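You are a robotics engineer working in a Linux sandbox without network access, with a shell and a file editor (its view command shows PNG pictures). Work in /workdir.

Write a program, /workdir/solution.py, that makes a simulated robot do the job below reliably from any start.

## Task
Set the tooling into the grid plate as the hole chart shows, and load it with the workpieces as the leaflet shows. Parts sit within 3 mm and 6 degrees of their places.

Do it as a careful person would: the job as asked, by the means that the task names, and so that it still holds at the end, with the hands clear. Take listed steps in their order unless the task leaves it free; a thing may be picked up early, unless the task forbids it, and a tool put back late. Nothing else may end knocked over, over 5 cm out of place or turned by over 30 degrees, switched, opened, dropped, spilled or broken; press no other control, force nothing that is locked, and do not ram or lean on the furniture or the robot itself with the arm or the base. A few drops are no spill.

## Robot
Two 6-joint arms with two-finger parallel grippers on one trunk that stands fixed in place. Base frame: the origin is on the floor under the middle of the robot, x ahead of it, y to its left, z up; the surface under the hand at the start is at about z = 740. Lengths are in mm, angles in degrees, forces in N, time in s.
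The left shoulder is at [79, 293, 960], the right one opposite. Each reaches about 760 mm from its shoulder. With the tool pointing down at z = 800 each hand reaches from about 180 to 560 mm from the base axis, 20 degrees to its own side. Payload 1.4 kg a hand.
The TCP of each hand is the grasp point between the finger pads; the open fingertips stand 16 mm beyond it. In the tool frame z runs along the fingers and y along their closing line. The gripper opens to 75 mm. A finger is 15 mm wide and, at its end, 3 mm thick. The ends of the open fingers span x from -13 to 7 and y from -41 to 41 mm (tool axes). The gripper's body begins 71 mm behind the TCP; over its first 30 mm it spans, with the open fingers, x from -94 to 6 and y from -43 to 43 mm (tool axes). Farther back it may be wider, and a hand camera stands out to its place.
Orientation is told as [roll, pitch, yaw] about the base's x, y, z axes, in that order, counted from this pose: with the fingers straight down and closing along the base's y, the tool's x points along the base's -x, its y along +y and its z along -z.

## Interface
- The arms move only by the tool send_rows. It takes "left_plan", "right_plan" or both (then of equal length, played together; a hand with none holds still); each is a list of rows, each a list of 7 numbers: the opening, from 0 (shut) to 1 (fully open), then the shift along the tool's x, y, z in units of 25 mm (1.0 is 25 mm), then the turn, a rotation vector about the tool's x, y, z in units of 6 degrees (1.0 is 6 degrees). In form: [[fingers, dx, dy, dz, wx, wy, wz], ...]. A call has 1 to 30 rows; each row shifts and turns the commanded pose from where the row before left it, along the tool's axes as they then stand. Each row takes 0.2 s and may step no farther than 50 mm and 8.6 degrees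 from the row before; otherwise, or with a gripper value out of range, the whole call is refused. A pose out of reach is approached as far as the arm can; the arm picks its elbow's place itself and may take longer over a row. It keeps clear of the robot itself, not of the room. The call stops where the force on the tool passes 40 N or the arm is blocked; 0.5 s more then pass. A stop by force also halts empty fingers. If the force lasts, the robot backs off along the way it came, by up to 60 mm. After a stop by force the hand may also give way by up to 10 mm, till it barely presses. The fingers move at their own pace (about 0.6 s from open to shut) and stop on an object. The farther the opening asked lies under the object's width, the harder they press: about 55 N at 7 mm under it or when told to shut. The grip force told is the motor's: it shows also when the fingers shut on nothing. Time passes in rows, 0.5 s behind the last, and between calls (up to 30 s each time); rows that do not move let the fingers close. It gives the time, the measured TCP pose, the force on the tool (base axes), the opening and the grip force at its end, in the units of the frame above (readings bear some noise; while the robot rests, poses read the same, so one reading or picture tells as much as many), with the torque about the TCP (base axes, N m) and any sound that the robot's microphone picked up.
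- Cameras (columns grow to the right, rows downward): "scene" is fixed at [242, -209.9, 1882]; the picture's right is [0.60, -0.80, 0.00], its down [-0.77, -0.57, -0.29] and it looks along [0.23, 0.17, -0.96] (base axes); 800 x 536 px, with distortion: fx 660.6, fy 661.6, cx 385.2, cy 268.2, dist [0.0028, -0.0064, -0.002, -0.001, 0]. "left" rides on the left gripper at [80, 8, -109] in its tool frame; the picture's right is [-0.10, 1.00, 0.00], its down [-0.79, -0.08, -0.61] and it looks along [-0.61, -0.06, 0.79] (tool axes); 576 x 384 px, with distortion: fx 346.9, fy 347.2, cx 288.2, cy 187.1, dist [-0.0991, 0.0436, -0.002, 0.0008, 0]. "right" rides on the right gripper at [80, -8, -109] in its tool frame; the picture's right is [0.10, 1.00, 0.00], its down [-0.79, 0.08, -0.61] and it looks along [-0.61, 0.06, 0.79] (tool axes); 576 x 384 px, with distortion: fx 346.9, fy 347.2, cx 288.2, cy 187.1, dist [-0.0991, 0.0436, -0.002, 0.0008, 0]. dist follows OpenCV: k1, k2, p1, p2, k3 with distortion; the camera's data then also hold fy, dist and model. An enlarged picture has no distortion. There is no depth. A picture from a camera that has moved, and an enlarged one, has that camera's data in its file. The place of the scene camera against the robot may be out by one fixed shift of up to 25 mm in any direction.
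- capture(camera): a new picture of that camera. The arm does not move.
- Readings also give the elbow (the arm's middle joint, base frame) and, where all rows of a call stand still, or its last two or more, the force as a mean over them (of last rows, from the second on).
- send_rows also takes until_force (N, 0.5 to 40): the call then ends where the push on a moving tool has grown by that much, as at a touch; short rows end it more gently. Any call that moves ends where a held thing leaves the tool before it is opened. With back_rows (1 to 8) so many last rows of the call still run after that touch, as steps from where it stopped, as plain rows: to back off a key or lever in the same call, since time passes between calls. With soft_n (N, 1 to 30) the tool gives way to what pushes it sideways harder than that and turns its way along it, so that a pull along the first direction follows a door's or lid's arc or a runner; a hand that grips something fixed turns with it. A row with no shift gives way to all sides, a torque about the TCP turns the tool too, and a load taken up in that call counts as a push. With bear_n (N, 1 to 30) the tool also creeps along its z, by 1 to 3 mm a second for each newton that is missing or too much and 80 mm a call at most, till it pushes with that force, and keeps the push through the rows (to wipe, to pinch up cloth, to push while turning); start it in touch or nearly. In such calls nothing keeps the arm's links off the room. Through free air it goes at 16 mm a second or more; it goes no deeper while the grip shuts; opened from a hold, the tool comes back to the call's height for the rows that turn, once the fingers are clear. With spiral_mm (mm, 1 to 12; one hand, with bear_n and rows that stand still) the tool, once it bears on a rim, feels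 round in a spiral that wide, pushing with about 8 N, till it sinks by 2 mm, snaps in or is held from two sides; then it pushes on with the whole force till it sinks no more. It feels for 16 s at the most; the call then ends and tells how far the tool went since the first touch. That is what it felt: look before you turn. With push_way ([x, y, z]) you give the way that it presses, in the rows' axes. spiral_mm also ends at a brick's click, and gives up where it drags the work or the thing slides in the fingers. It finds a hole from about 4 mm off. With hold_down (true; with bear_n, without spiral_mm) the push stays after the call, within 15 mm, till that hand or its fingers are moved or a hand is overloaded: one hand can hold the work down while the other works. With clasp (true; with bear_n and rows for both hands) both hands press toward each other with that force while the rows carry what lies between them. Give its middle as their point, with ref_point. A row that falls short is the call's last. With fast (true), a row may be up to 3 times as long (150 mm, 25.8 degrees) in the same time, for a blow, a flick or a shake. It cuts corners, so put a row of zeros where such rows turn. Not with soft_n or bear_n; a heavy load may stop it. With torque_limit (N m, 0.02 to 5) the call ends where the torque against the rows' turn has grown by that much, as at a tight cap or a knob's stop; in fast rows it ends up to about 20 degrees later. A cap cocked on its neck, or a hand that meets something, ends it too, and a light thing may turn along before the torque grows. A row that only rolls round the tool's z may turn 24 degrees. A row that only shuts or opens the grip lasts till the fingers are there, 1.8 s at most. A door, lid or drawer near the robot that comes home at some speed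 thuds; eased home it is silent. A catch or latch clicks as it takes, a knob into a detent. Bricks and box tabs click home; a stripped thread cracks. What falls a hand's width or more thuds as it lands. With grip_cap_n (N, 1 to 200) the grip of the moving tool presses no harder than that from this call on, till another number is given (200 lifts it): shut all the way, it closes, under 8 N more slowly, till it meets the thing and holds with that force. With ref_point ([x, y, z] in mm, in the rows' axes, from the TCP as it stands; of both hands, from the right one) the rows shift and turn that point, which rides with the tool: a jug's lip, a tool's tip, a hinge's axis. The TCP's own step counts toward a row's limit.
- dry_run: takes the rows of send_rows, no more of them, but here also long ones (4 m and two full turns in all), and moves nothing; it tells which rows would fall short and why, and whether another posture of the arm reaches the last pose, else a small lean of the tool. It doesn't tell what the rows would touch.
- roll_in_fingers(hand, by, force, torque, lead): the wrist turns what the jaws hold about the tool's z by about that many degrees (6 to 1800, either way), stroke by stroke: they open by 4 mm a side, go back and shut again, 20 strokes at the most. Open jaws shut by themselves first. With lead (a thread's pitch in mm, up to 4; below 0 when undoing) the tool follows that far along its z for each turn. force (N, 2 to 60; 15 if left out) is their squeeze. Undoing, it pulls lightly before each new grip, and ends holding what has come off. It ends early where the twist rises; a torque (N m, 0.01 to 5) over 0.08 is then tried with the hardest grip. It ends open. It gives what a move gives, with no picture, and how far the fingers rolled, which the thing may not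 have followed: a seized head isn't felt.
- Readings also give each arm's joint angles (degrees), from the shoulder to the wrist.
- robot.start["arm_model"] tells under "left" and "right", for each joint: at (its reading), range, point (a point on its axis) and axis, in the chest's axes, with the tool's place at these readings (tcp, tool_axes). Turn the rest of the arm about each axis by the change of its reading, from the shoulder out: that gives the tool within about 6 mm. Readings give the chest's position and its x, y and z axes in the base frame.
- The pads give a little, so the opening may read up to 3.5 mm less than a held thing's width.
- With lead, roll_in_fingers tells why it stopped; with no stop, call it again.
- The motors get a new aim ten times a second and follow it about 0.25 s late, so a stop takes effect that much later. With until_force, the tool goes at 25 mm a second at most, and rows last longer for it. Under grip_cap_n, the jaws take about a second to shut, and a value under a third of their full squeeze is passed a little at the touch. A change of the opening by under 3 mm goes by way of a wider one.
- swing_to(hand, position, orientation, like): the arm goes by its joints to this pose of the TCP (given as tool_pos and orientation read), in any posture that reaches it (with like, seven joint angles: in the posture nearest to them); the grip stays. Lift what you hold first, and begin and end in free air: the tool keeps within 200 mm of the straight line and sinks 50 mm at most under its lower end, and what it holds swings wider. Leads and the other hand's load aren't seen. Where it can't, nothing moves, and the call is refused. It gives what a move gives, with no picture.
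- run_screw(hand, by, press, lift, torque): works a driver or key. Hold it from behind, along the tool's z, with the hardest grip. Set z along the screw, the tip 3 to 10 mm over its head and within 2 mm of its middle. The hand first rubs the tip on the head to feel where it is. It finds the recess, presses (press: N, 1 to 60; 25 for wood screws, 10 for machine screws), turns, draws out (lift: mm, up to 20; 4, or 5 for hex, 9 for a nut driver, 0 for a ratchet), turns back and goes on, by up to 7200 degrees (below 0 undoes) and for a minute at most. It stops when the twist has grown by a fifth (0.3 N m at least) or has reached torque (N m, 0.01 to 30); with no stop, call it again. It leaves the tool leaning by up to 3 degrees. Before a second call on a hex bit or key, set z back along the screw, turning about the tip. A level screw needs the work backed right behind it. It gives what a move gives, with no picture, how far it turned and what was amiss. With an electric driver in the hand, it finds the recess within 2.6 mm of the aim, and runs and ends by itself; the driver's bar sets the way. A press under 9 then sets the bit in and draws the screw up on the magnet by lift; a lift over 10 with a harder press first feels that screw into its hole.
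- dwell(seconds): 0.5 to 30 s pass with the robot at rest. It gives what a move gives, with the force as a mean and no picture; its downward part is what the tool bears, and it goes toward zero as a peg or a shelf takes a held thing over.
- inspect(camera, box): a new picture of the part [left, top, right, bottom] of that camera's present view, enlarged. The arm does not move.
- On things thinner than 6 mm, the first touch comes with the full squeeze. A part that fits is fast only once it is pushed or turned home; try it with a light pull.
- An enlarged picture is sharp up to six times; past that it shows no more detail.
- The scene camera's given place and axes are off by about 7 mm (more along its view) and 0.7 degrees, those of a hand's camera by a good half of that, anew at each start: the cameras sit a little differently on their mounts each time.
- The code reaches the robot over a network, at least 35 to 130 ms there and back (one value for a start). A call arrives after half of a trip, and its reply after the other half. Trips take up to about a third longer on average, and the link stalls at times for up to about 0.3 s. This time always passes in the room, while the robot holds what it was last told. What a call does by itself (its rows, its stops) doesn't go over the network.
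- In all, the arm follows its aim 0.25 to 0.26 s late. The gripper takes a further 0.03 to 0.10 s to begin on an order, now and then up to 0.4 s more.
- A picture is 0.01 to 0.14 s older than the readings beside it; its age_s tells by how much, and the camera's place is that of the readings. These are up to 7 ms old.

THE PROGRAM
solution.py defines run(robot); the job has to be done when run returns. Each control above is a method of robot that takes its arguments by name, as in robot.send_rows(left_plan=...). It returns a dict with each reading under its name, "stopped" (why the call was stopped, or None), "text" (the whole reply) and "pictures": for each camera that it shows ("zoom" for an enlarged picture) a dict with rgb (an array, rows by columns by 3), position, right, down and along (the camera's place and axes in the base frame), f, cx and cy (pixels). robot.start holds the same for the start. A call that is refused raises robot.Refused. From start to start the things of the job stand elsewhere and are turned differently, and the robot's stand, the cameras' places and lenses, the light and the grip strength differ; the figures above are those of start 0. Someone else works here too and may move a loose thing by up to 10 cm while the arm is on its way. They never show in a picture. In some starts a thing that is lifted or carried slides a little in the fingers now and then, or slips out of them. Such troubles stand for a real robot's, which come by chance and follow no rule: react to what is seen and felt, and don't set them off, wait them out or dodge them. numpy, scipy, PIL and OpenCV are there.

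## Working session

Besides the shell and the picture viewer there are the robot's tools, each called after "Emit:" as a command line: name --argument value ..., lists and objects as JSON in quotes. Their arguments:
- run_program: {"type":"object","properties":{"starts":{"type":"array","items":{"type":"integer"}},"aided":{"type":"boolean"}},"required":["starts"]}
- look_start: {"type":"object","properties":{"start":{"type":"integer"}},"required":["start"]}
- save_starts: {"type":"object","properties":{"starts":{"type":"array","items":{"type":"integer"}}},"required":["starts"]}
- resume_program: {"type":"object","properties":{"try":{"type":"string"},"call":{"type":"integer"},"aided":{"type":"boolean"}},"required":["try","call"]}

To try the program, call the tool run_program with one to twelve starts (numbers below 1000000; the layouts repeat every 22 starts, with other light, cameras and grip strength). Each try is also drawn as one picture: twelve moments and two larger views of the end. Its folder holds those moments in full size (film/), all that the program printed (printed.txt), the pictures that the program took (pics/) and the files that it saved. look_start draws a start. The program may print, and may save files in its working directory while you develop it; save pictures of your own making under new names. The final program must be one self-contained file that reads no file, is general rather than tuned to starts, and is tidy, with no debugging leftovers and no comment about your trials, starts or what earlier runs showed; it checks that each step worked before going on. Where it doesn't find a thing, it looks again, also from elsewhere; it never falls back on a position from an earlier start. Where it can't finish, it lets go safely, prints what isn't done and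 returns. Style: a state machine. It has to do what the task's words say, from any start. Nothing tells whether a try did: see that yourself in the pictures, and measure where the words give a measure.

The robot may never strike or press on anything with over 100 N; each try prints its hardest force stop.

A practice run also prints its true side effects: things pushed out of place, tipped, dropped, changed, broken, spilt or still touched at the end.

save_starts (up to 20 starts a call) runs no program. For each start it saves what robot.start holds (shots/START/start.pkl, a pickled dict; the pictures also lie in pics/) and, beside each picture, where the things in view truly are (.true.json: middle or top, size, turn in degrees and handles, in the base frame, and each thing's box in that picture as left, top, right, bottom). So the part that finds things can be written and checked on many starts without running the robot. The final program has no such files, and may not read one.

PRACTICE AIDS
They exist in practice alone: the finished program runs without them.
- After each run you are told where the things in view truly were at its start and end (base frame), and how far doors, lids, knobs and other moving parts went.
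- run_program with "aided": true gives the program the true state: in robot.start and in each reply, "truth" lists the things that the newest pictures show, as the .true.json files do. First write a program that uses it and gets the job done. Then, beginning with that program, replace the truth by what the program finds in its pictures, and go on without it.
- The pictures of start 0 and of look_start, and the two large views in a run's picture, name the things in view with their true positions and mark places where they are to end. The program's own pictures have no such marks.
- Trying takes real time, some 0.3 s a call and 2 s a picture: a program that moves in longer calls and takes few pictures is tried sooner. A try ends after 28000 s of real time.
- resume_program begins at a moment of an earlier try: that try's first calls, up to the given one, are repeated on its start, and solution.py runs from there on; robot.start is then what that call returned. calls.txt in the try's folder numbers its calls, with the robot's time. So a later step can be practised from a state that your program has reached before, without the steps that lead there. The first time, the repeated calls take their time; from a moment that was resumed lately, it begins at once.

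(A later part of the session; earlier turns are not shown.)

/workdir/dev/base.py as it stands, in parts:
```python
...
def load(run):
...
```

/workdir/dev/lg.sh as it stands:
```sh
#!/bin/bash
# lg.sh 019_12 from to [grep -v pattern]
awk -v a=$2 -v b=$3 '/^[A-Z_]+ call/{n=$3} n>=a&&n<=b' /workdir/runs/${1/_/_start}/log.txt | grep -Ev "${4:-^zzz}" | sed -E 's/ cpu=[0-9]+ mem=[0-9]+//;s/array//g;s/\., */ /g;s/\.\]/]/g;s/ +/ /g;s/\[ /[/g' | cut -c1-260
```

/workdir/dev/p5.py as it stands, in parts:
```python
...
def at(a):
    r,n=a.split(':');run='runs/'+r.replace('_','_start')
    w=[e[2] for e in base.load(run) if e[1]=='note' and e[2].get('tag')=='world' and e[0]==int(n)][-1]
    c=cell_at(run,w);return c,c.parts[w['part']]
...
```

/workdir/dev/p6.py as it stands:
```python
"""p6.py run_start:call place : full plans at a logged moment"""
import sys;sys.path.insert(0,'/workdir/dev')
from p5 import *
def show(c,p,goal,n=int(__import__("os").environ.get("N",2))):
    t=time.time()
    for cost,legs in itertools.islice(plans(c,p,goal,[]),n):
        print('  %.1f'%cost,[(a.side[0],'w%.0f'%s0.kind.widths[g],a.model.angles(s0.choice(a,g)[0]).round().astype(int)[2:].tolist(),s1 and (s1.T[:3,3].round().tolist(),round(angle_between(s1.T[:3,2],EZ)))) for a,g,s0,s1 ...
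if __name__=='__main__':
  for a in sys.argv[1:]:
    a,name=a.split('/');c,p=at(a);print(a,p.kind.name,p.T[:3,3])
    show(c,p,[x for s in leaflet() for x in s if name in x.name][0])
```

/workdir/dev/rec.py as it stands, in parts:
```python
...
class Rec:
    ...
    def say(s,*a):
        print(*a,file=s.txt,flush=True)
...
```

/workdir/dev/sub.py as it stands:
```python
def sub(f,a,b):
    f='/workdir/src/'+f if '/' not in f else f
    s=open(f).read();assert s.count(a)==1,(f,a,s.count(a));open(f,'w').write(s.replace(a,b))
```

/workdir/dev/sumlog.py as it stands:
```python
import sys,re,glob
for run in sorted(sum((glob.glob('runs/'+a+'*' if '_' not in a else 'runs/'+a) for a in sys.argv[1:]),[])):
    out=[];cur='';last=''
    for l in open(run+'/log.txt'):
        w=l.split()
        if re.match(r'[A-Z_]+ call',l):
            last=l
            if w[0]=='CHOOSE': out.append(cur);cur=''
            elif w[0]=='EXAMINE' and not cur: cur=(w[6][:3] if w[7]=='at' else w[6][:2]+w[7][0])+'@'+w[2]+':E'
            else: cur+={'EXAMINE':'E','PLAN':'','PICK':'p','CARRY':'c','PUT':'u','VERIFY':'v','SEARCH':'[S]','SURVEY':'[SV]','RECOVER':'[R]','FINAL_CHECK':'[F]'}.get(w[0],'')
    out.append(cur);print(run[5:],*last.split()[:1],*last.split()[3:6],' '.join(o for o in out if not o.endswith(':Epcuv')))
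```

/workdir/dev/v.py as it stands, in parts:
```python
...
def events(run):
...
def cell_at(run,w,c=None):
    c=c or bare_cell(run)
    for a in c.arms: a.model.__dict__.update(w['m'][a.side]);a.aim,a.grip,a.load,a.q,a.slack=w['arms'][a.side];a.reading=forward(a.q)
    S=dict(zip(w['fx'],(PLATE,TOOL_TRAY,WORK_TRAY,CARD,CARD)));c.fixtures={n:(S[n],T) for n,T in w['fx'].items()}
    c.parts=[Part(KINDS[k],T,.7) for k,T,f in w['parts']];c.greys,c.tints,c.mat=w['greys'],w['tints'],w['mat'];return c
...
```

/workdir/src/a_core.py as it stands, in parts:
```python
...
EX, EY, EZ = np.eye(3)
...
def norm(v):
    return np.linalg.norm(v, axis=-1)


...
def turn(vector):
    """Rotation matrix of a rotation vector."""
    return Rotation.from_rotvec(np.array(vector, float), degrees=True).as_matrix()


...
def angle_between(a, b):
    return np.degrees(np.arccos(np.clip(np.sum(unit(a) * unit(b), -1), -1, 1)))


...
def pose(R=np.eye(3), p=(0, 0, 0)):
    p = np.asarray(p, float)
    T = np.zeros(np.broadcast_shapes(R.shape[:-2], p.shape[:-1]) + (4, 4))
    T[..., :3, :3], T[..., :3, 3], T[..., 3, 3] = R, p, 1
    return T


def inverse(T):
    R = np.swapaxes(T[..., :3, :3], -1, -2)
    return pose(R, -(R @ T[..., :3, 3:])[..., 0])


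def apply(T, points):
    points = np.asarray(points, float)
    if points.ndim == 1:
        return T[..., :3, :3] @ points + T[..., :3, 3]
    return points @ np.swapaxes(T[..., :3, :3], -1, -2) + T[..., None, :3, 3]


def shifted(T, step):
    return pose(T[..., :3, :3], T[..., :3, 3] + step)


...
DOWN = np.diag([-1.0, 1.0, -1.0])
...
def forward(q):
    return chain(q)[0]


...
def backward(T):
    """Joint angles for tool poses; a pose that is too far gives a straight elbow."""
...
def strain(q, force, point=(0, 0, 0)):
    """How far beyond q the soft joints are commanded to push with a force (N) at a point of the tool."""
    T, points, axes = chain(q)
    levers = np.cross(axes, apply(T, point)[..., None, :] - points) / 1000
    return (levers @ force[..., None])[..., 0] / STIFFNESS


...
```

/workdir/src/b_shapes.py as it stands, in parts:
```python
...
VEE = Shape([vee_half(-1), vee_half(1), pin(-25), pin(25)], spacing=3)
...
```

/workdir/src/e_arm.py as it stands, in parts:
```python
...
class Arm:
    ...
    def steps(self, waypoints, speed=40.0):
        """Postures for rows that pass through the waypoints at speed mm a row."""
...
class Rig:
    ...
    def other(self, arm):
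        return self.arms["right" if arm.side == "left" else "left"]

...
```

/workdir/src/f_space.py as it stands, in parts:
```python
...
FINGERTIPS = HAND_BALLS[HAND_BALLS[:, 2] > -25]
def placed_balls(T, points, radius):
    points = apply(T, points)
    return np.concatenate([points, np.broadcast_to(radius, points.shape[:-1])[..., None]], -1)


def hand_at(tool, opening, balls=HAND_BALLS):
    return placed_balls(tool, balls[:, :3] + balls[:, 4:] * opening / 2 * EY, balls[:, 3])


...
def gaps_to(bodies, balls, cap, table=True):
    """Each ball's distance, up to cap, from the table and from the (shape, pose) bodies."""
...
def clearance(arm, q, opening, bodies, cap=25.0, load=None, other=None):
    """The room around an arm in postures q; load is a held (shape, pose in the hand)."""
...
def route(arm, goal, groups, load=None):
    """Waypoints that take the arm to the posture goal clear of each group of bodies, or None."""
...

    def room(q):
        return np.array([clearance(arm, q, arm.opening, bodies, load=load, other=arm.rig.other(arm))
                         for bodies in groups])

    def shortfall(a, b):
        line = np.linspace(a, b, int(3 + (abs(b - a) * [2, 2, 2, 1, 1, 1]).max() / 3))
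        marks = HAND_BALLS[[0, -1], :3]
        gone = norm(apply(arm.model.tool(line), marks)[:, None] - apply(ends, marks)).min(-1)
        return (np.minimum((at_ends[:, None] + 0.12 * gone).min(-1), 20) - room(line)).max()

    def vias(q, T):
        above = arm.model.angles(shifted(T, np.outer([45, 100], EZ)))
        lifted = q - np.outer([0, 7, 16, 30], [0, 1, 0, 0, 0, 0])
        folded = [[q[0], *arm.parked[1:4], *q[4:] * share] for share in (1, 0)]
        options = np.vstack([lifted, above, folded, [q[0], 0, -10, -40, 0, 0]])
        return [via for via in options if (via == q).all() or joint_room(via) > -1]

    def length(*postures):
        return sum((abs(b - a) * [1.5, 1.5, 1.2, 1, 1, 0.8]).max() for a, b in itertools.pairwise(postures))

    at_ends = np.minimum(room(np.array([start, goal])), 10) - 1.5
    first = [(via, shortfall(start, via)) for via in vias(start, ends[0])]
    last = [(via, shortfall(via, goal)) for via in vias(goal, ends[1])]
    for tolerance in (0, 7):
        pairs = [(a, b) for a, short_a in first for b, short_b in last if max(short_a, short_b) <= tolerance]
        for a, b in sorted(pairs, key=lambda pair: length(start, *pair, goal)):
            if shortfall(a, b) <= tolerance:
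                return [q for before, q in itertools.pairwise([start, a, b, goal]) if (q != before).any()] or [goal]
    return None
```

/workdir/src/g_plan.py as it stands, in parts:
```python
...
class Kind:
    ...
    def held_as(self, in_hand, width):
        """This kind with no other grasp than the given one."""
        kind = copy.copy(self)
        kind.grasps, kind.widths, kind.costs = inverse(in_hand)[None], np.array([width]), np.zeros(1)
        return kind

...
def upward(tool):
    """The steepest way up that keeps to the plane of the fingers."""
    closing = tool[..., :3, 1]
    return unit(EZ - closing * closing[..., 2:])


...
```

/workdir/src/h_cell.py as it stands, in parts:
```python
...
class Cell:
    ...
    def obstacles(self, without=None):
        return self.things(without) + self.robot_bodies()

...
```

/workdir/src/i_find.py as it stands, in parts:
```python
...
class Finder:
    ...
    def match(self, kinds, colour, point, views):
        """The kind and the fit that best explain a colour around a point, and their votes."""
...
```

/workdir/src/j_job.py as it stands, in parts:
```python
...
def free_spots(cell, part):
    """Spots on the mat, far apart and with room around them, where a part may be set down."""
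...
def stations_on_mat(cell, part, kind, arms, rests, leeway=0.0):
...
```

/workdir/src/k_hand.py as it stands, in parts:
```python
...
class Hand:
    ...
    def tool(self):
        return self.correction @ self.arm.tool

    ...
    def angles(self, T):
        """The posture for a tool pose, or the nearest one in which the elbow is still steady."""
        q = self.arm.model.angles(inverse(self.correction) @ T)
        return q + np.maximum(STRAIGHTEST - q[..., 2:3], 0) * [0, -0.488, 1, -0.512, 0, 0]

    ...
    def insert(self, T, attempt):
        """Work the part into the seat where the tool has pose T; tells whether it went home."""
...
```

```bash
cd /workdir; python dev/sumlog.py 027 | cut -c1-420; cat dev/tr.py
```

```text
027_start148 FINISH t=1263 cpu=151 mem=398 [SV] veb@157:EpcuEpcuv veb@209:EpcuEpcuv stu@355:EpcuvE ork@682:E[S] ork@710:EpcuEpEpcuv [F]
027_start149 FINISH t=1861 cpu=251 mem=647 [SV][SV] sha@250:Epc[R][S] sha@306:EpEpcuE veb@362:Ep[R][S] veb@432:EpEpcuv man@611:EpcuEpcuv man@675:E[S] [SV] [SV] [SV] [SV] [F]
027_start151 FINISH t=1029 cpu=126 mem=407 [SV] veb@161:Epcucuv knn@393:EpcuEpcuv [F]
027_start152 FINISH t=1117 cpu=133 mem=344 [SV] sha@152:EpcuE nam@464:EpcuvEpcuv [F]
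027_start153 FINISH t=1107 cpu=103 mem=347 [SV] veb@196:Ep[R][S] [F]
027_start161 FINISH t=1182 cpu=143 mem=341 [SV] sha@154:EpcuE veb@224:EpcuEpcuv [F]
027_start162 FINISH t=1354 cpu=339 mem=569 [SV] stu@159:EpcuE sha@208:EpcuE veb@265:EpcuEpcuv knn@510:EpcuvEpcuv [F]
027_start163 FINISH t=1493 cpu=239 mem=573 [SV] veb@156:Epc[R]c[R]c[R]c[R]c[R]c[R]c[R][S] veb@237:EpE veb@264:EpE[S] veb@332:E veb@336:EpcuEpcuEpcuv [F]
027_start164 FINISH t=1085 cpu=112 mem=352 [SV] veb@187:EpcuEpcuv [F]
"""tr.py 020_83 name from to : truth track"""
import sys;sys.path.insert(0,'/workdir/dev')
import base
L=base.load('runs/'+sys.argv[1].replace('_','_start'));last={};t=0
for e in L:
    t=e[3].get('time_s',t)
    if int(sys.argv[3])<=e[0]<=int(sys.argv[4]):
        for x in e[3].get('truth') or []:
            if sys.argv[2] in x['name']:
                s=(x.get('centre'),x.get('yaw'),x.get('tilt'))
                if s not in last.setdefault("l",[]): print(e[0],'t=%.0f'%t,x['name'],*s)
                last["l"].append(s)
```

```bash
cd /workdir && python dev/tr.py 027_149 mandrel 0 1400 | awk '{print}' | grep -v "\[[2-6][0-9][0-9].[0-9], -\?[0-9]\{1,2\}\.\|\[[2-6][0-9][0-9].[0-9], -\?[12][0-9][0-9]\." | head -40; dev/lg.sh 027_149 362 432 | cut -c1-200 | head -50
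```

```text
0 t=0 ring mandrel [668.0, 341.0, 757.0] 3.0 0
0 t=0 ring mandrel [711.0, 176.0, 757.0] 179.0 0
416 t=555 ring mandrel [669.0, 342.0, 755.0] 2.0 39
417 t=556 ring mandrel [670.0, 346.0, 755.0] 2.0 39
419 t=559 ring mandrel [676.0, 360.0, 755.0] 2.0 39
421 t=560 ring mandrel [678.0, 364.0, 755.0] 2.0 39
422 t=560 ring mandrel [678.0, 365.0, 755.0] 2.0 39
423 t=561 ring mandrel [680.0, 369.0, 755.0] 2.0 39
425 t=563 ring mandrel [683.0, 376.0, 755.0] 2.0 39
426 t=566 ring mandrel [687.0, 387.0, 755.0] 2.0 39
427 t=568 ring mandrel [692.0, 398.0, 755.0] 2.0 39
428 t=571 ring mandrel [696.0, 407.0, 755.0] 2.0 39
429 t=572 ring mandrel [698.0, 412.0, 755.0] 2.0 39
430 t=573 ring mandrel [700.0, 416.0, 755.0] 2.0 39
431 t=575 ring mandrel [704.0, 425.0, 755.0] 2.0 39
432 t=575 ring mandrel [704.0, 426.0, 755.0] 2.0 39
433 t=582 ring mandrel [716.0, 454.0, 755.0] 2.0 39
434 t=583 ring mandrel [717.0, 458.0, 755.0] 2.0 39
435 t=589 ring mandrel [728.0, 484.0, 755.0] 2.0 39
436 t=589 ring mandrel [729.0, 484.0, 755.0] 2.0 39
437 t=594 ring mandrel [737.0, 503.0, 755.0] 2.0 39
439 t=603 ring mandrel [752.0, 539.0, 755.0] 2.0 39
440 t=604 ring mandrel [754.0, 543.0, 755.0] 2.0 39
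441 t=606 ring mandrel [758.0, 554.0, 755.0] 2.0 39
442 t=606 ring mandrel [759.0, 554.0, 755.0] 2.0 39
443 t=608 ring mandrel [760.0, 559.0, 755.0] 2.0 39
445 t=610 ring mandrel [761.0, 562.0, 755.0] 2.0 40
623 t=931 ring mandrel [710.0, 177.0, 789.0] 179.0 0
CHOOSE call 362 t=473 shaft at A6-D6
EXAMINE call 362 t=473 vee block at A5-A7
 measure vee block 0.78/0.24 [121. 469.49 17.93] [-1.11 -0.54 1.62] tilt 0 2
PLAN call 367 t=489 vee block at A5-A7
 plan 3.6 [('left', ([50 100 30]), ([7 69 -32 -83 -1 -6]), ([-32 69 -36 -74 25 20]))] [3.61]
PICK call 367 t=489 vee block at A5-A7
 settle [1.33 -0.58 1.11] load 0.0 +0.2
 sight 0.79 [-0.4 -0.11 -0.72] 1 q3 -33
 align -0.74
 glide [0.61 0.63 1.95] [0.11 -0.35 -0.02] [-2.2 0.2 1.4]
 glide [-0.01 0.63 -0.05] [0.07 -0.04 -0.03] [-3.6 -0.8 0.4]
 opening 19.7 of 20
STOP ['pick', 'lift', 'glide', 'play'] stopped in row 10 (left hand): the held thing left the tool; the commanded pose is now the measured one [7. 63. -33. -80. -1. -6]
RECOVER call 376 t=505 vee block at A5-A7
 glide [-0.24 0.36 -6.38] [-0.1 0.72 -0. ] [0.1 0.3 -0.5]
SEARCH call 381 t=510 vee block at A5-A7
 found vee block [117. 470. 17] 0.72
CHOOSE call 402 t=528 vee block at A5-A7
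EXAMINE call 402 t=528 vee block at A5-A7
 measure vee block 0.77/0.24 [116.21 469.95 18.42] [-0.68 -0.31 1.2 ] tilt 0 2
PLAN call 406 t=536 vee block at A5-A7
 plan 3.9 [('left', ([50 100 30]), ([6 60 -11 -102 6 -1]), ([-34 61 -18 -91 29 19]))] [3.86]
PICK call 406 t=536 vee block at A5-A7
 settle [0.73 -1.88 1.22] load 0.0 -0.1
 sight 0.78 [-0.16 -1.86 -0.59] 1 q3 -11
 align -0.13
 glide [-0.74 0.02 -1.62] [0.07 0.04 0.07] [-2.1 0.1 0.7]
 opening 19.7 of 20
 glide [-0.81 -1.55 4.75] [0.1 -0.08 -0.22] [5.7 -0.2 -4.1]
CARRY call 414 t=550 vee block at A5-A7
 hold 0.73 (first 0.70) [0.46 -0.63 0.14 0.59 1. 0.29] opening 19.7
 target [50. 100. 30] True 0.6
PUT call 417 t=556 vee block at A5-A7
 hold 0.76 (first 0.73) [-0.05 -0. -0.08 -0.13 -0.14 -0. ] opening 19.7
 approach cost -1.6 way -1, reverse -0.5
 settle [1.64 -1.64 -2.81] load 2.8 +0.3
 sight 0.83 [-1.98 -0.54 -1.43] 1 q3 -42
 align 1.07
 sight 0.84 [-1.95 -0.32 -0.97] 1 q3 -42
 align 0.87
 sight 0.84 [-1.84 -0.13 -1.1 ] 1 q3 -42
 align -0.11
 glide [-5.8 0.21 -0.69] [0.36 0.65 0. ] [0. -0.1 -0.6]
 glide [-3.72 -1.22 -6.38] [0.14 0.94 -0.22] [-6.8 4.7 0.1]
 glide [-0.71 -3.6 -6.89] [-0.63 0.35 -0.93] [9.2 -4.4 -2.9]
 glide [-0.99 -3.5 -1.7 ] [-0.07 0.97 -1.04] [1.4 0.3 3.4]
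 INSERT vee block 0 rise -1.3 [-34. 61. -17. -92. 29. 19] True
 glide [-1.15 0.7 -3.66] [0.06 0.08 0.09] [4. -2.3 -1.8]
VERIFY call 431 t=575 vee block at A5-A7
 shown vee block at A5-A7 0.86 [0.61 0.3 0.07 0.09 0. -0.23]
```

```bash
cd /workdir && cat > /tmp/t.py <<'EOF'
import sys;sys.path.insert(0,'/workdir/dev')
from p6 import *
L=base.load('runs/027_start149')
for e in L:
    if 366<=e[0]<=417 and e[1]!='note':
        m=[(x['centre'],x['tilt']) for x in e[3].get('truth') or [] if 'mandrel' in x['name'] and x['centre'][1]>300]
        if e[0]>=402: print(e[0],e[1],len(e[2].get('left_plan',[])),e[3].get('time_s'),e[3].get('left_tool_pos'),m)
c,p=at('027_149:406')
print([(q.kind.name,q.T[:3,3].round(),round(angle_between(q.T[:3,2],EZ))) for q in c.parts if norm(q.T[:3,3]-p.T[:3,3])<250], len(c.parts))
EOF
python /tmp/t.py; grep "found mandrel\|measure mandrel" runs/027_start149/log.txt | head
```

```text
402 inspect 0 None None [([668.0, 341.0, 757.0], 0)]
403 send_rows 8 531.7 [595.0, 366.9, 882.1] [([668.0, 341.0, 757.0], 0)]
404 inspect 0 None None [([668.0, 341.0, 757.0], 0)]
405 send_rows 15 535.5 [599.6, 458.4, 844.8] [([668.0, 341.0, 757.0], 0)]
406 inspect 0 None None [([668.0, 341.0, 757.0], 0)]
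407 send_rows 11 539.0 [673.4, 381.4, 828.5] [([668.0, 341.0, 757.0], 0)]
408 swing_to 0 539.8 [673.2, 381.6, 827.8] [([668.0, 341.0, 757.0], 0)]
409 send_rows 11 542.6 [671.7, 381.1, 796.1] [([668.0, 341.0, 757.0], 0)]
410 inspect 0 None None [([668.0, 341.0, 757.0], 0)]
411 send_rows 9 545.1 [671.9, 381.4, 763.9] [([668.0, 341.0, 757.0], 0)]
412 send_rows 2 546.1 [672.0, 381.2, 764.3] [([668.0, 341.0, 757.0], 0)]
413 send_rows 1 547.1 [672.0, 381.3, 764.3] [([668.0, 341.0, 757.0], 0)]
414 send_rows 10 549.8 [671.2, 379.5, 801.2] [([668.0, 341.0, 757.0], 0)]
415 inspect 0 None None [([668.0, 341.0, 757.0], 0)]
416 send_rows 19 554.8 [606.3, 14.5, 849.6] [([669.0, 342.0, 755.0], 39)]
417 swing_to 0 555.6 [604.2, 15.7, 845.9] [([670.0, 346.0, 755.0], 39)]
[('mandrel', array([129., 257.,  18.]), 0), ('mandrel', array([ 87., 422.,  18.]), 0), ('stud', array([-49., 473.,  17.]), 0), ('vee block', array([116., 470.,  18.]), 0)] 16
  found mandrel [129. 257.  18.] 0.80
  found mandrel [ 87. 422.  18.] 0.79
  measure mandrel 0.78/0.56 [130.71 256.21  18.38] [ 1.44 -1.06  0.62] tilt 0 2
  measure mandrel 0.76/0.45 [-74.68  -0.5   28.93] [ 0.32 -0.5  -0.07] tilt 0 2
  measure mandrel 0.16/0.17 [ 76.46 418.9   13.25] [-10.19  -3.08  -4.81] tilt 48 2
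  found mandrel [225. 395.  14.] 0.40
  measure mandrel 0.32/0.34 [220.29 399.23  16.69] [-4.35  4.66  2.44] tilt 148 2
  found mandrel [221. 464.  30.] 0.40
  measure mandrel 0.18/0.19 [232.44 456.08  13.88] [ 11.39  -7.91 -15.87] tilt 45 2
  found mandrel [225. 432.  24.] 0.32
```

```bash
cd /workdir && cat > /tmp/t.py <<'EOF'
import sys;sys.path.insert(0,'/workdir/dev')
from p6 import *
run='runs/027_start149';L=base.load(run)
c,p=at('027_149:406');arm=c.arms[0]
E={e[0]:e for e in L if e[1]!='note'}
h=[e[2] for e in L if e[1]=='note' and e[0]==415];hold=inverse(h[0]['tool'])@h[1]['T']
k=E[408][2];aim=pose(Rotation.from_euler('xyz',k['orientation'],degrees=True).as_matrix()@DOWN,k['position']-arm.origin)
man=[q.body for q in c.parts if q.kind.name=='mandrel' and q.T[1,3]>400]
for n in (409,411,412,413,414,416):
    for i,r in enumerate(E[n][2]['left_plan']):
        r=np.array(r);aim=aim@pose(turn(r[4:]*6),r[1:4]*25)
        if n==416 and i<7 or n==414 and i==9:
            q=backward(aim);q=q-strain(q,2.8*EZ);T=arm.model.tool(q)
            print(n,i,q,T[:3,3],'load %.1f hand %.1f'%(gaps_to(man,placed_balls(T@hold,VEE.edges[:,:3],1),50,False).min(),gaps_to(man,hand_at(T,20),50,False).min()),'low',apply(T@hold,VEE.corners)[:,2].min().round(1))
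print(h[0]['tool'][:3,3])
EOF
python /tmp/t.py
```

```text
414 9 [  5.8  54.2  -9.8 -97.5   5.4  -1.1] [ 88.2 462.5  71.6] load 27.0 hand 32.5 low 43.6
416 0 [  3.3  54.  -10.5 -96.1   6.9   0.1] [ 90.4 439.3  74.1] load 12.6 hand 24.4 low 45.7
416 1 [  0.8  53.8 -11.2 -94.9   8.5   1.4] [ 92.4 416.1  77.8] load 14.0 hand 28.1 low 49.1
416 2 [ -1.7  53.6 -12.  -93.7  10.    2.7] [ 93.5 392.7  81.6] load 26.5 hand 31.9 low 52.8
416 3 [ -4.2  53.3 -12.7 -92.4  11.5   4. ] [ 93.6 369.4  85.4] load 45.3 hand 48.9 low 56.5
416 4 [ -6.7  53.1 -13.4 -91.2  13.1   5.2] [ 92.7 346.   89.3] load 50.0 hand 50.0 low 60.3
416 5 [ -9.2  52.9 -14.2 -90.   14.6   6.5] [ 90.9 322.6  93.4] load 50.0 hand 50.0 low 64.3
416 6 [-11.6  52.7 -14.9 -88.8  16.2   7.7] [ 88.1 299.4  97.4] load 50.0 hand 50.0 low 68.3
[ 88.1 465.4  65. ]
```

```bash
cd /workdir && dev/lg.sh 027_163 156 345 | grep -v 'settle\|align' | cut -c1-210 | head -110
```

```text
CHOOSE call 156 t=185 
EXAMINE call 156 t=185 vee block at A5-A7
 measure vee block 0.80/0.19 [147.8 121.71 18.56] [1.15 1.14 2.22] tilt 0 2
PLAN call 162 t=228 vee block at A5-A7
 plan 28.4 [('left', 'anyhow 0 0 0', ([-23 79 -40 -95 5 -55]), None)] [inf inf inf 28.42]
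PICK call 162 t=228 vee block at A5-A7
 sight 0.73 [0.79 1.96 0.3 ] 1 q3 -31
 sight 0.72 [1.11 3.27 -0.43] 1 q3 -31
 glide [1.73 -4.57 5.85] [0.09 -0.61 -0.41] [-4.4 1.5 2.3]
 glide [1. -1.29 4.1 ] [-0.25 -0.35 -0.08] [-1.2 0.5 0.7]
 glide [0.62 -1.04 3.51] [-0.21 -0.26 -0.06] [-7.5 2.6 3.2]
 opening 19.3 of 33
 glide [-1.48 -0.09 -1.11] [0.6 0.49 -0.19] [4.2 -2. -4.7]
CARRY call 176 t=262 vee block at A5-A7
 hold 0.37 (first 0.06) [-3.71 -0.02 2.35 33.87 11.07 -27.77] opening 19.3
STOP ['carry', 'destination'] there is nowhere to put the part [-24. 74. -38. -92. 5. -55]
RECOVER call 177 t=262 vee block at A5-A7
 glide [-3.19 -0.7 -1.4 ] [0.48 0.68 -0.31] [1.6 -0.7 -3.6]
CARRY call 180 t=268 vee block at A5-A7
 hold 0.62 (first 0.38) [0.22 0. -8.76 -4.61 8.01 -0.43] opening 19.3
STOP ['carry', 'destination'] there is nowhere to put the part [-24. 70. -37. -88. 5. -56]
RECOVER call 181 t=268 vee block at A5-A7
 glide [-2.97 -1.57 -0.83] [0.54 0.91 -0.23] [1.1 0. -3.1]
CARRY call 184 t=274 vee block at A5-A7
 hold 0.75 (first 0.71) [0.06 -0.01 -0.12 -2.04 -0.02 -1.39] opening 19.3
STOP ['carry', 'destination'] there is nowhere to put the part [-24. 69. -37. -86. 5. -56]
RECOVER call 185 t=274 vee block at A5-A7
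 glide [-2.89 0.47 -1.05] [0.73 0.72 -0.1 ] [1. -0.5 -4.2]
CARRY call 188 t=279 vee block at A5-A7
 hold 0.74 (first 0.74) [-0.86 -0. 1.27 0.01 -0.02 -0.03] opening 19.3
STOP ['carry', 'destination'] there is nowhere to put the part [-24. 68. -36. -85. 5. -56]
RECOVER call 189 t=279 vee block at A5-A7
 glide [-4.4 0.13 -1.35] [0.82 1.15 -0.17] [6.9 -3.2 -3.7]
CARRY call 192 t=284 vee block at A5-A7
 hold 0.75 (first 0.33) [-0.51 -0.02 0.78 0.6 0.03 0.3 ] opening 19.3
STOP ['carry', 'destination'] there is nowhere to put the part [-24. 68. -36. -83. 5. -56]
RECOVER call 193 t=284 vee block at A5-A7
 glide [-2.87 0.08 -0.67] [0.72 0.84 -0.23] [-0.1 1.2 -4.3]
CARRY call 196 t=290 vee block at A5-A7
 hold 0.77 (first 0.70) [0.73 0. -1.11 -0.04 -0.01 0.05] opening 19.3
STOP ['carry', 'destination'] there is nowhere to put the part [-24. 67. -36. -82. 5. -57]
RECOVER call 197 t=290 vee block at A5-A7
 glide [-3. -0.86 -0.99] [0.62 0.87 -0.23] [0.2 0.7 -3.8]
CARRY call 200 t=295 vee block at A5-A7
 hold 0.74 (first 0.30) [-1.85 -0.06 2.8 -0.42 -0.03 -0.25] opening 19.3
STOP ['carry', 'destination'] there is nowhere to put the part [-25. 66. -36. -80. 5. -57]
RECOVER call 201 t=295 vee block at A5-A7
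 glide [-0.19 0.54 3.09] [0.08 0.16 0.01] [-3.7 2.4 0.4]
 glide [-0.85 1.67 -3.45] [-0.01 0.1 0.2 ] [3.9 -2.1 -1.6]
SEARCH call 207 t=307 vee block at A5-A7
 found vee block [130. 127. 9] 0.80
CHOOSE call 237 t=348 vee block at A5-A7
EXAMINE call 237 t=348 vee block at A5-A7
 measure vee block 0.78/0.40 [130.28 126.25 9.43] [0.49 -0.31 0.42] tilt 90 2
PLAN call 241 t=355 vee block at A5-A7
 plan 55.0 [('left', 'anyhow 0 0 0', ([-19 84 -61 -69 -7 -21]), None)] [inf inf inf 55.05]
PICK call 241 t=355 vee block at A5-A7
 sight 0.75 [-5.01 3.15 -0.5 ] 1 q3 -56
 glide [-9.42 -0.97 -0.6 ] [-0.07 0.09 -0.3 ] [-2.5 1. 2.3]
 sight 0.82 [-5.89 2.38 0.01] 1 q3 -57
 glide [-9.24 -1.75 -0.01] [-0.06 -0.01 -0.29] [-2.5 0.4 0.6]
 sight 0.81 [-6.48 2.49 0.08] 1 q3 -57
 glide [-10.71 -1.19 -0.6 ] [-0.06 0.04 -0.2 ] [-1.2 -0.8 -0.1]
 sight 0.79 [-6. 2.08 -0.54] 1 q3 -56
 glide [-9.59 -1.44 -0.26] [-0.08 -0.03 -0.19] [-1.2 0.9 1. ]
 sight 0.81 [-5.96 2.04 -0.3 ] 1 q3 -56
 glide [-10.03 -1.48 -0.77] [-0.06 0.03 -0.17] [-2.7 1. 0.3]
 sight 0.81 [-5.73 2.04 -0.31] 1 q3 -56
 glide [-9.88 -1.37 -0.69] [-0.05 -0.01 -0.15] [-0.5 -0.2 -0.2]
 sight 0.81 [-5.66 2.05 -0.31] 1 q3 -56
 glide [-3.61 2. -7.75] [0.43 0.69 -0. ] [2.2 0.6 -0.6]
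EXAMINE call 260 t=385 vee block at A5-A7
 measure vee block 0.73/0.29 [131.38 124.56 11.58] [1.1 -1.69 1.52] tilt 90 2
PLAN call 264 t=389 vee block at A5-A7
CHOOSE call 264 t=389 vee block at A5-A7
EXAMINE call 264 t=389 vee block at D5-D7
 measure vee block 0.79/0.42 [130.96 127.69 10.56] [-0.42 3.13 0.27] tilt 90 2
PLAN call 270 t=412 vee block at D5-D7
 plan 57.0 [('left', 'anyhow 0 0 0', ([-20 83 -58 -70 -6 -30]), None)] [inf inf inf 57.02]
PICK call 270 t=412 vee block at D5-D7
 sight 0.78 [-3.85 2.32 -0.15] 1 q3 -54
 sight 0.76 [-2.81 3.85 -0.7 ] 1 q3 -54
 sight 0.76 [-3.11 4.11 -1.06] 1 q3 -54
 glide [0.93 -3.95 14.49] [-0.55 -1.86 -0.38] [-2.3 -0.2 0.8]
 sight 0.75 [-4.31 3.48 -0.21] 1 q3 -57
 glide [-5.47 -1.65 4.59] [-0.12 -0.43 -0.15] [-0.9 0.1 1.1]
 sight 0.74 [-4.58 3.34 -0.01] 1 q3 -57
 glide [-5.62 -1.9 4.04] [-0.2 -0.42 -0.18] [-3. 1.1 2.8]
 sight 0.76 [-4.87 3.54 0. ] 1 q3 -57
 glide [-7.01 -1.68 1.94] [-0.08 -0.06 -0.13] [-9. 2.1 4.4]
 sight 0.76 [-4.82 3.34 0.48] 1 q3 -57
 glide [-6.49 -1.53 4.41] [-0.29 -0.6 -0.12] [-3.5 1.6 1.2]
 sight 0.76 [-4.15 2.81 -0.08] 1 q3 -55
 glide [-3.85 -1.76 4.5 ] [-0.15 -0.34 -0.18] [-0.8 0.6 0.5]
 sight 0.72 [-5.03 3.08 -0.11] 1 q3 -58
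 glide [-3.55 3.26 -9.24] [0.27 0.87 0.08] [0.9 -0.8 -1.4]
EXAMINE call 296 t=456 vee block at D5-D7
 measure vee block 0.47/0.46 [131.23 125.36 9.36] [0.27 -2.33 -0.75] tilt 91 2
SEARCH call 300 t=460 vee block at D5-D7
 found vee block [130. 127. 9] 0.78
CHOOSE call 332 t=505 vee block at D5-D7
EXAMINE call 332 t=505 vee block at D5-D7
 measure vee block 0.76/0.40 [131.36 126.81 9.65] [1.27 -0.31 0.99] tilt 90 2
PLAN call 336 t=512 vee block at D5-D7
CHOOSE call 336 t=512 vee block at D5-D7
EXAMINE call 336 t=512 vee block at A5-A7
 measure vee block 0.74/0.28 [130.67 126.2 10.45] [-0.69 -0.6 0.38] tilt 90 2
PLAN call 340 t=521 vee block at A5-A7
 plan 52.5 [('left', 'anyhow 0 0 0', ([-18 82 -55 -72 -17 -41]), None)] [inf inf inf 52.52]
PICK call 340 t=521 vee block at A5-A7
```

```bash
cd /workdir && cat > /tmp/t.py <<'EOF'
import sys;sys.path.insert(0,'/workdir/dev')
from p6 import *
run='runs/027_start163';L=base.load(run)
c,p=at('027_163:162');arm=c.arms[0]
h=[e[2] for e in L if e[1]=='note' and e[0]==185];hold=inverse(h[0]['tool'])@h[1]['T'];tool=h[0]['tool']
print(hold,tool[2],h[1]['T'][2],len(free_spots(c,p)))
held=p.kind.held_as(hold,20.3)
for rests,lw in ((held.rests[:1],2),(held.rests[1:],2),([h[1]['T'][:3,:3]],8)):
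    S=sorted(stations_on_mat(c,p,held,[arm],rests,lw),key=lambda s:s.costs.min());s=S[0]
    print(len(S),sum(np.isfinite(s.costs.min()) for s in S),s.costs.min())
    if len(s.tools):
        T=s.tools[:1];w=hand_at(shifted(T,np.multiply.outer([0,8,18],upward(T))),31,FINGERTIPS)
        print('around',gaps_to([(VEE,s.T)],w,6,table=False).min(),'table',hand_at(T,31)[...,2:].dot([1,-1]).min(),clearance(arm,arm.model.angles(T),31,c.obstacles(p)))
EOF
python /tmp/t.py; python dev/v.py 027_163:held:vee:0:4 027_163:sight:vee:0:2 027_163:meas:vee:0:1
```

```text
[[  0.5  -0.8  -0.  -23.4]
 [  0.   -0.    1.   -4.9]
 [ -0.8  -0.5  -0.   27.1]
 [  0.    0.    0.    1. ]] [-0.4  0.7 -0.5 91.7] [ 0.2  0.6  0.7 84. ] 14
112 0 inf
224 0 inf
224 41 4.945135117868305
around -5.4409647 table 3.892328350988689 [-34.6]
```

View /tmp/m.png

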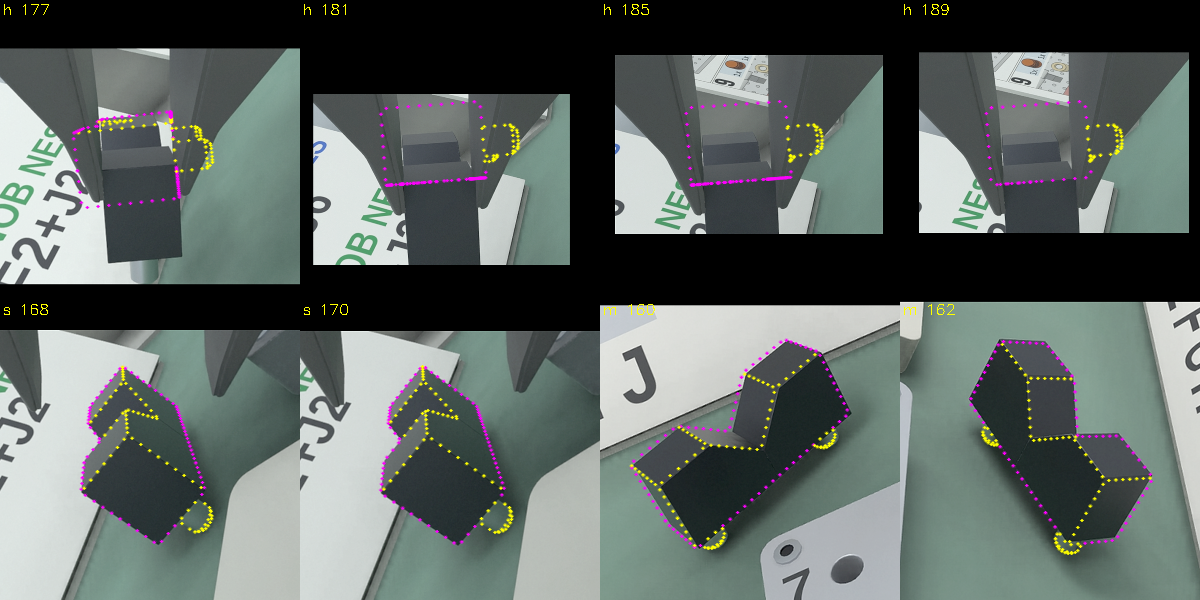

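```bash
cd /workdir && for a in "027_152 474 500" "027_162 522 548" "027_151 172 200" "027_148 735 765"; do echo == $a; dev/lg.sh $a | grep -v 'settle\|align\|sight' | cut -c1-200 | head -30; done
```

```text
== 027_152 474 500
CARRY call 479 t=763 nameplate at A2-D3
 hold 0.78 (first 0.70) [0.57 0.49 3.18 -0.09 5.59 -0.03] opening 38.6
 target [-38. 62. 40] True 1.7
PUT call 482 t=770 nameplate at A2-D3
 hold 0.81 (first 0.69) [0.01 -0.17 0.02 0.07 0.03 0.05] opening 38.6
 approach cost -2.4 way 1, reverse -1.6
 glide [-0.29 0.64 -1.81] [0.21 -0.04 -0.04] [-3.6 -1.6 2.6]
 glide [-0.38 1.61 -2.48] [0.58 0.07 -0.08] [0.3 -0.3 3.1]
 glide [-0.1 2.1 0.71] [0.78 -0.23 -0.37] [6.1 2. 6.2]
 glide [0.77 2.05 3.88] [0.74 -0.29 -0.59] [3.5 2.4 7.5]
 glide [0.58 2.38 2.99] [0.87 -0.51 -0.79] [3.9 2.2 9.7]
 glide [0.27 3.19 1.82] [1.18 -0.19 -1.21] [3.8 2.4 11.6]
 INSERT nameplate 0 rise 1.8 [9. 54. -13. -27. -54. -110] True
 glide [-2.1 0.02 -3. ] [-0.1 0.58 -0. ] [0.2 -0.1 -2.3]
VERIFY call 494 t=791 nameplate at A2-D3
 shown nameplate at A2-D3 0.42 [0.76 3.17 4.16 -3.12 0.27 0.77]
EXAMINE call 495 t=791 nameplate at A2-D3
 measure nameplate 0.78/0.79 [-34.81 68.37 45.73] [2.69 5.87 6.23] tilt 180 2
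PLAN call 499 t=798 nameplate at A2-D3
 plan 0.4 [('left', ([-38 62 40]), ([-16 50 -13 -35 5 -78]), ([-17 50 -12 -37 5 -76]))] [0.42]
PICK call 499 t=798 nameplate at A2-D3
 glide [1.13 0.62 1.91] [-0.05 0.02 0.13] [0.9 0.2 1.6]
 glide [-0.91 -0.15 -1.42] [-0. 0.16 0.02] [3.9 -0.6 -0.3]
 opening 38.9 of 40
 glide [1.15 -0.2 3.51] [-0.18 -0.63 -0.09] [3.9 -0.8 -1.1]
== 027_162 522 548
CARRY call 524 t=938 knob nest at F2-J2
 hold 0.72 (first 0.71) [0.72 0. 0.12 -0.39 0.25 0.37] opening 37.4
 target [-50. -62. 24] True 6.5
PUT call 527 t=943 knob nest at F2-J2
 hold 0.76 (first 0.73) [0.9 -0.15 1.69 0.06 1.77 0.08] opening 37.4
 approach cost -0.3 way 1, reverse -0.2
 glide [-4.24 0.65 -3.06] [0.62 0.76 -0.1 ] [-1.6 1.3 3.2]
 glide [-4.35 0.41 -3.7 ] [0.39 0.45 -0.11] [5.5 -3.4 2.5]
 glide [-7.65 0.27 -2.76] [1.23 1.66 -0.07] [-1.3 3.3 6.1]
 glide [-2.6 -1.72 4.39] [0.12 0.79 -0.31] [-2.5 4.6 7.3]
 glide [-2.59 -3.08 3.33] [-0.35 1.09 -0.23] [1.6 -0.7 10.5]
 glide [-3.03 -3.16 1.9 ] [-0.32 1.47 0. ] [3.6 -0.1 13.6]
 INSERT knob nest 0 rise 1.7 [-36. 72. -42. -76. -44. -40] True
 glide [-2.65 -0.37 -8.61] [0.48 0.66 -0. ] [0.2 -0.4 -1.9]
VERIFY call 539 t=966 knob nest at F2-J2
 shown knob nest at F2-J2 0.31 [-1.47 0.68 0.1 0.91 1.38 2.63]
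EXAMINE call 540 t=966 knob nest at F2-J2
 measure knob nest 0.80/-0.13 [-50. -62.29 30.93] [0. 0.21 6.93] tilt 12 2
PLAN call 544 t=972 knob nest at F2-J2
 plan 1.0 [('right', ([-50 -62 24]), ([20 49 -8 -52 -5 70]), ([7 55 -20 -35 1 -100]))] [0.96]
PICK call 544 t=972 knob nest at F2-J2
 glide [3.51 1.78 2.09] [0.29 -0.83 0.21] [-1.7 -0.8 1.1]
 glide [-2.54 0.91 -0.65] [-0.22 0.54 0.15] [-2.5 -0.8 0.5]
 glide [1.81 0.93 0.33] [0.11 -0.38 0.16] [-2.6 -1.5 -0.4]
 opening 37.4 of 38
 glide [2.7 -0.94 7.43] [-0.15 -0.72 -0.18] [4.4 1.9 -0.8]
== 027_151 172 200
CARRY call 173 t=237 vee block at A5-A7
 hold 0.77 (first 0.75) [0.76 -0.32 -0.34 0.53 0.14 -0.11] opening 19.9
 target [50. 100. 30] True 0.3
PUT call 176 t=243 vee block at A5-A7
 hold 0.65 (first 0.51) [4.5 -0.17 7.22 0.12 -2.24 0.1 ] opening 19.6
CARRY call 177 t=243 vee block at A5-A7
 hold 0.75 (first 0.73) [-0.11 0.05 0.16 -0.17 -0.08 -0.05] opening 19.6
 target [50. 100. 30] True 0.5
PUT call 180 t=246 vee block at A5-A7
 hold 0.76 (first 0.73) [0.1 -0.11 -0.16 0.38 0.07 0.01] opening 19.6
 approach cost -2.4 way 1, reverse -0.5
 glide [-5.32 -0.02 -3.52] [0.35 0.76 -0.04] [0.2 0.7 -1.1]
 glide [1.89 0.16 -6.79] [-0.03 -0.45 -0.12] [5.8 -2.5 -1.2]
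 glide [-1.56 -0.02 -7.53] [0.07 -0.07 -0.52] [-4.9 2.2 -1.9]
 glide [-1.28 -0.12 -1.89] [0.16 0.23 -0.63] [-0.2 0.5 3.6]
 INSERT vee block 1 rise -2.0 [-20. 58. -27. -56. 8. 16] True
 glide [-2.67 0.4 -4.83] [0.3 0.75 0.01] [-0.6 -0.3 -2. ]
VERIFY call 190 t=262 vee block at A5-A7
 shown vee block at A5-A7 0.83 [1.5 0.03 -0.76 -0.19 -0.34 -0.17]
CHOOSE call 191 t=262 vee block at A5-A7
EXAMINE call 191 t=262 vee block at D5-D7
 measure vee block 0.78/0.29 [-196.75 439.46 16.11] [-0.99 -1.43 -0.24] tilt 0 2
PLAN call 195 t=269 vee block at D5-D7
 plan 1.8 [('left', ([50 25 30]), ([38 20 56 -110 -26 -33]), ([-28 60 -23 -74 17 20]))] [1.79]
PICK call 195 t=269 vee block at D5-D7
 glide [0.38 -0.33 0.66] [-0.2 0.06 0.13] [-0.1 1.3 0.1]
 opening 19.6 of 20
 glide [1.63 -1.58 4.04] [0.17 -0.91 -0.4 ] [1. 1.1 -4.6]
== 027_148 735 765
EXAMINE call 736 t=1177 orange knob at F2-J2
 measure orange knob 0.57/0.52 [-173.92 -52.02 9.17] [6.08 2.98 -2.91] tilt 86 2
PLAN call 740 t=1184 orange knob at F2-J2
 plan 2.8 [('left', ([-50 -98 39]), ([-29 54 -7 -39 -18 70]), ([-50 49 16 -118 45 22]))] [2.8]
PICK call 740 t=1184 orange knob at F2-J2
EXAMINE call 745 t=1202 orange knob at F2-J2
 measure orange knob 0.62/0.48 [-173.72 -52.8 10.32] [0.19 -0.78 -2.13] tilt 90 2
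PLAN call 749 t=1208 orange knob at F2-J2
 plan 5.5 [('left', ([-50 -98 39]), ([-33 52 -8 -32 -34 -111]), ([-56 72 -32 -44 55 -100]))] [5.51]
PICK call 749 t=1208 orange knob at F2-J2
 glide [-0.57 -0.43 0.14] [-0.1 -0.09 0.06] [-0.1 0.1 1.4]
 opening 22.3 of 24
 glide [-0.2 -0.38 1.91] [-0.24 -0.21 -0.28] [2.5 -1.2 -2.2]
CARRY call 759 t=1227 orange knob at F2-J2
 hold 0.74 (first 0.72) [0.48 -0.31 0.03 -0.87 -0.87 0.34] opening 22.3
 target [-50. -98. 39] True 3.0
PUT call 762 t=1232 orange knob at F2-J2
 hold 0.77 (first 0.76) [0.01 -0.06 0.06 0.18 0.06 0.27] opening 22.3
 approach cost -2.2 way 1, reverse -0.5
 glide [-0.09 0.18 -0.56] [-0.04 -0.22 0.07] [-0.7 -1.1 1.9]
 glide [1.54 0.05 -4.97] [-0.37 -0.33 0.01] [6.3 -7.8 -0.1]
 glide [-2. -1.51 -5.82] [0.13 1.21 -0.42] [-1.3 4.9 6.1]
 glide [-1.33 -2.17 -1.87] [-0.54 1.27 -0.43] [3.1 -3.4 1.5]
 INSERT orange knob 0 rise -1.9 [-56. 73. -33. -42. 55. -99] True
 glide [-3.44 -0.12 -5.85] [1.05 0.68 -0.05] [1.6 -3.4 -2.1]
```

```bash
cd /workdir && cat > /tmp/t.py <<'EOF'
import glob,re,collections,numpy as np
D=collections.defaultdict(list)
for f in sorted(glob.glob('runs/02[4-7]_*/log.txt')):
    ls=open(f).readlines()
    for i,l in enumerate(ls):
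        m=re.match(r'\s+INSERT (.*) (\d+) rise (\S+) .* (\w+)$',l)
        if m:
            n=0
            while 'glide' in ls[i-1-n]: n+=1
            D[m[1].split()[-1]].append((float(m[3]),n-3,m[4]=='True',f[5:-8]))
for k,v in D.items():
    print(k,len(v),np.percentile([x[0] for x in v if x[2]],[0,10,50,90]),[(x[0],x[1]) for x in v if x[0]>0.3 and '142' not in x[3]])
EOF
python /tmp/t.py
```

```text
block 73 [-3.7 -2.  -0.9 -0.2] [(1.1, 1), (12.0, 1), (0.5, 1), (0.4, 1)]
stud 143 [-2.8 -1.8 -0.7  0.3] [(0.5, 1), (0.5, 1), (0.6, 1), (0.4, 1), (0.7, 1), (0.4, 1), (0.6, 1), (0.6, 1), (0.4, 1), (0.5, 1), (0.6, 1), (0.5, 1), (0.4, 1)]
mandrel 73 [-3.3  -2.   -1.1  -0.12] [(1.1, 1), (1.8, 3)]
nest 37 [-2.2  -1.24 -0.6   0.88] [(0.8, 1), (1.7, 3), (1.0, 1), (0.4, 2), (0.4, 1), (0.6, 1), (0.8, 1), (2.6, 3), (1.7, 3)]
ring 67 [-3.8  -2.6  -1.6  -0.56] []
knob 111 [-3.3  -1.86 -0.9   0.4 ] [(0.6, 1), (0.4, 1), (0.5, 1), (0.8, 1), (0.4, 1), (0.5, 3), (0.7, 1), (0.4, 1), (0.7, 1), (1.1, 1), (0.5, 1), (0.8, 1), (0.5, 1)]
nameplate 37 [-2.6  -2.3  -1.5  -0.15] [(5.7, 1), (0.6, 3), (1.8, 3), (0.8, 2)]
```

```bash
cd /workdir && cat > /tmp/e.py <<'EOF'
import sys;sys.path.insert(0,'/workdir/dev')
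from sub import sub
sub('src/f_space.py','''    def room(q):
        return np.array([clearance(arm, q, arm.opening, bodies, load=load, other=arm.rig.other(arm))
                         for bodies in groups])

    def shortfall(a, b):
''','''    def room(q):
        return np.array([clearance(arm, q, arm.opening, bodies, 33, load, arm.rig.other(arm)) for bodies in groups])

    def risk(a, b):
        """How many of three ever narrower margins a line misses; they widen with the distance from the ends."""
''')
sub('src/f_space.py','''        return (np.minimum((at_ends[:, None] + 0.12 * gone).min(-1), 20) - room(line)).max()
''','''        along = room(line)
        return sum((along < np.minimum((np.minimum(at_ends, near) - give + 0.12 * gone).min(-1), far)).any()
                   for near, give, far in ((24, 1.5, 32), (10, 1.5, 20), (10, 8.5, 13)))
''')
sub('src/f_space.py','''    at_ends = np.minimum(room(np.array([start, goal])), 10) - 1.5
    first = [(via, shortfall(start, via)) for via in vias(start, ends[0])]
    last = [(via, shortfall(via, goal)) for via in vias(goal, ends[1])]
    for tolerance in (0, 7):
        pairs = [(a, b) for a, short_a in first for b, short_b in last if max(short_a, short_b) <= tolerance]
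        for a, b in sorted(pairs, key=lambda pair: length(start, *pair, goal)):
            if shortfall(a, b) <= tolerance:
''','''    at_ends = room(np.array([start, goal]))[:, None]
    first = [(via, risk(start, via)) for via in vias(start, ends[0])]
    last = [(via, risk(via, goal)) for via in vias(goal, ends[1])]
    for bearable in range(3):
        pairs = [(a, b) for a, risk_a in first for b, risk_b in last if max(risk_a, risk_b) <= bearable]
        for a, b in sorted(pairs, key=lambda pair: length(start, *pair, goal)):
            if risk(a, b) <= bearable:
                REC.say("  route risk", bearable) if bearable else 0  # dev
''')
EOF
python /tmp/e.py; cat > dev/rt.py <<'EOF'
"""rt.py runs: replay carry routes with the present route()"""
import sys;sys.path.insert(0,'/workdir/dev')
from p6 import *
import f_space
R=[]
for r in sys.argv[1:]:
    run='runs/'+r.replace('_','_start');ev=list(events(run));c=None
    for (n,a,Va,w),(m,b,Vb,_) in zip(ev,ev[1:]):
        if a['tag']==b['tag']=='held' and Va[0][1]['tag']=='CARRY' and Vb[0][1]['tag']=='PUT':
            c=cell_at(run,w,c);p=c.parts[w['part']];arm=c.rig.arms[Va[0][0][2]['camera']];o=c.rig.other(arm);o.q=o.parked
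            T0,T1=Va[0][1]['tool'],Vb[0][1]['tool'];arm.q=arm.model.angles(T0);arm.aim=forward(arm.q);arm.load=0;arm.opening=Va[0][1]['op'];load=(p.kind.shape,inverse(T0)@a['T'])
            said=[];REC.say=lambda *a:said.append(a[1]);t=time.time()
            W=route(arm,arm.model.angles(T1),[c.obstacles(p)],load);t=time.time()-t
            q=np.array(arm.steps(W,25));T=arm.model.tool(q);room=clearance(arm,q,arm.opening,[x.body for x in c.parts if x is not p],40,load)
            side=np.minimum(norm(T[:,:2,3]-T0[:2,3]),norm(T[:,:2,3]-T1[:2,3]))>15
            R.append((sum(said),len(q),T[:,2,3].max(),room[side].min(initial=40),t))
R=np.array(R);print(np.bincount(R[:,0].astype(int)));print(np.percentile(R[:,1:],[0,10,25,50,90,100],0))
EOF
python dev/rt.py 027_149 027_163 027_151 027_152 026_146 026_156; cp src/f_space.py /tmp/f_new.py; cp bak/src026/f_space.py src/; python dev/rt.py 027_149 027_163 027_151 027_152 026_146 026_156; cp /tmp/f_new.py src/f_space.py
```

```text
[103]
[[  1.   84.8  22.    0.1]
 [  9.  107.4  31.8   0.1]
 [ 11.  113.   35.2   0.1]
 [ 17.  127.2  40.    0.1]
 [ 28.  182.8  40.    0.1]
 [ 39.  413.9  40.    0.2]]
[103]
[[  1.   81.3  15.    0.1]
 [  7.2  99.5  20.8   0.1]
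 [ 10.5 103.5  23.5   0.1]
 [ 16.  112.9  29.3   0.1]
 [ 25.8 153.3  40.    0.1]
 [ 33.  216.7  40.    0.2]]
```

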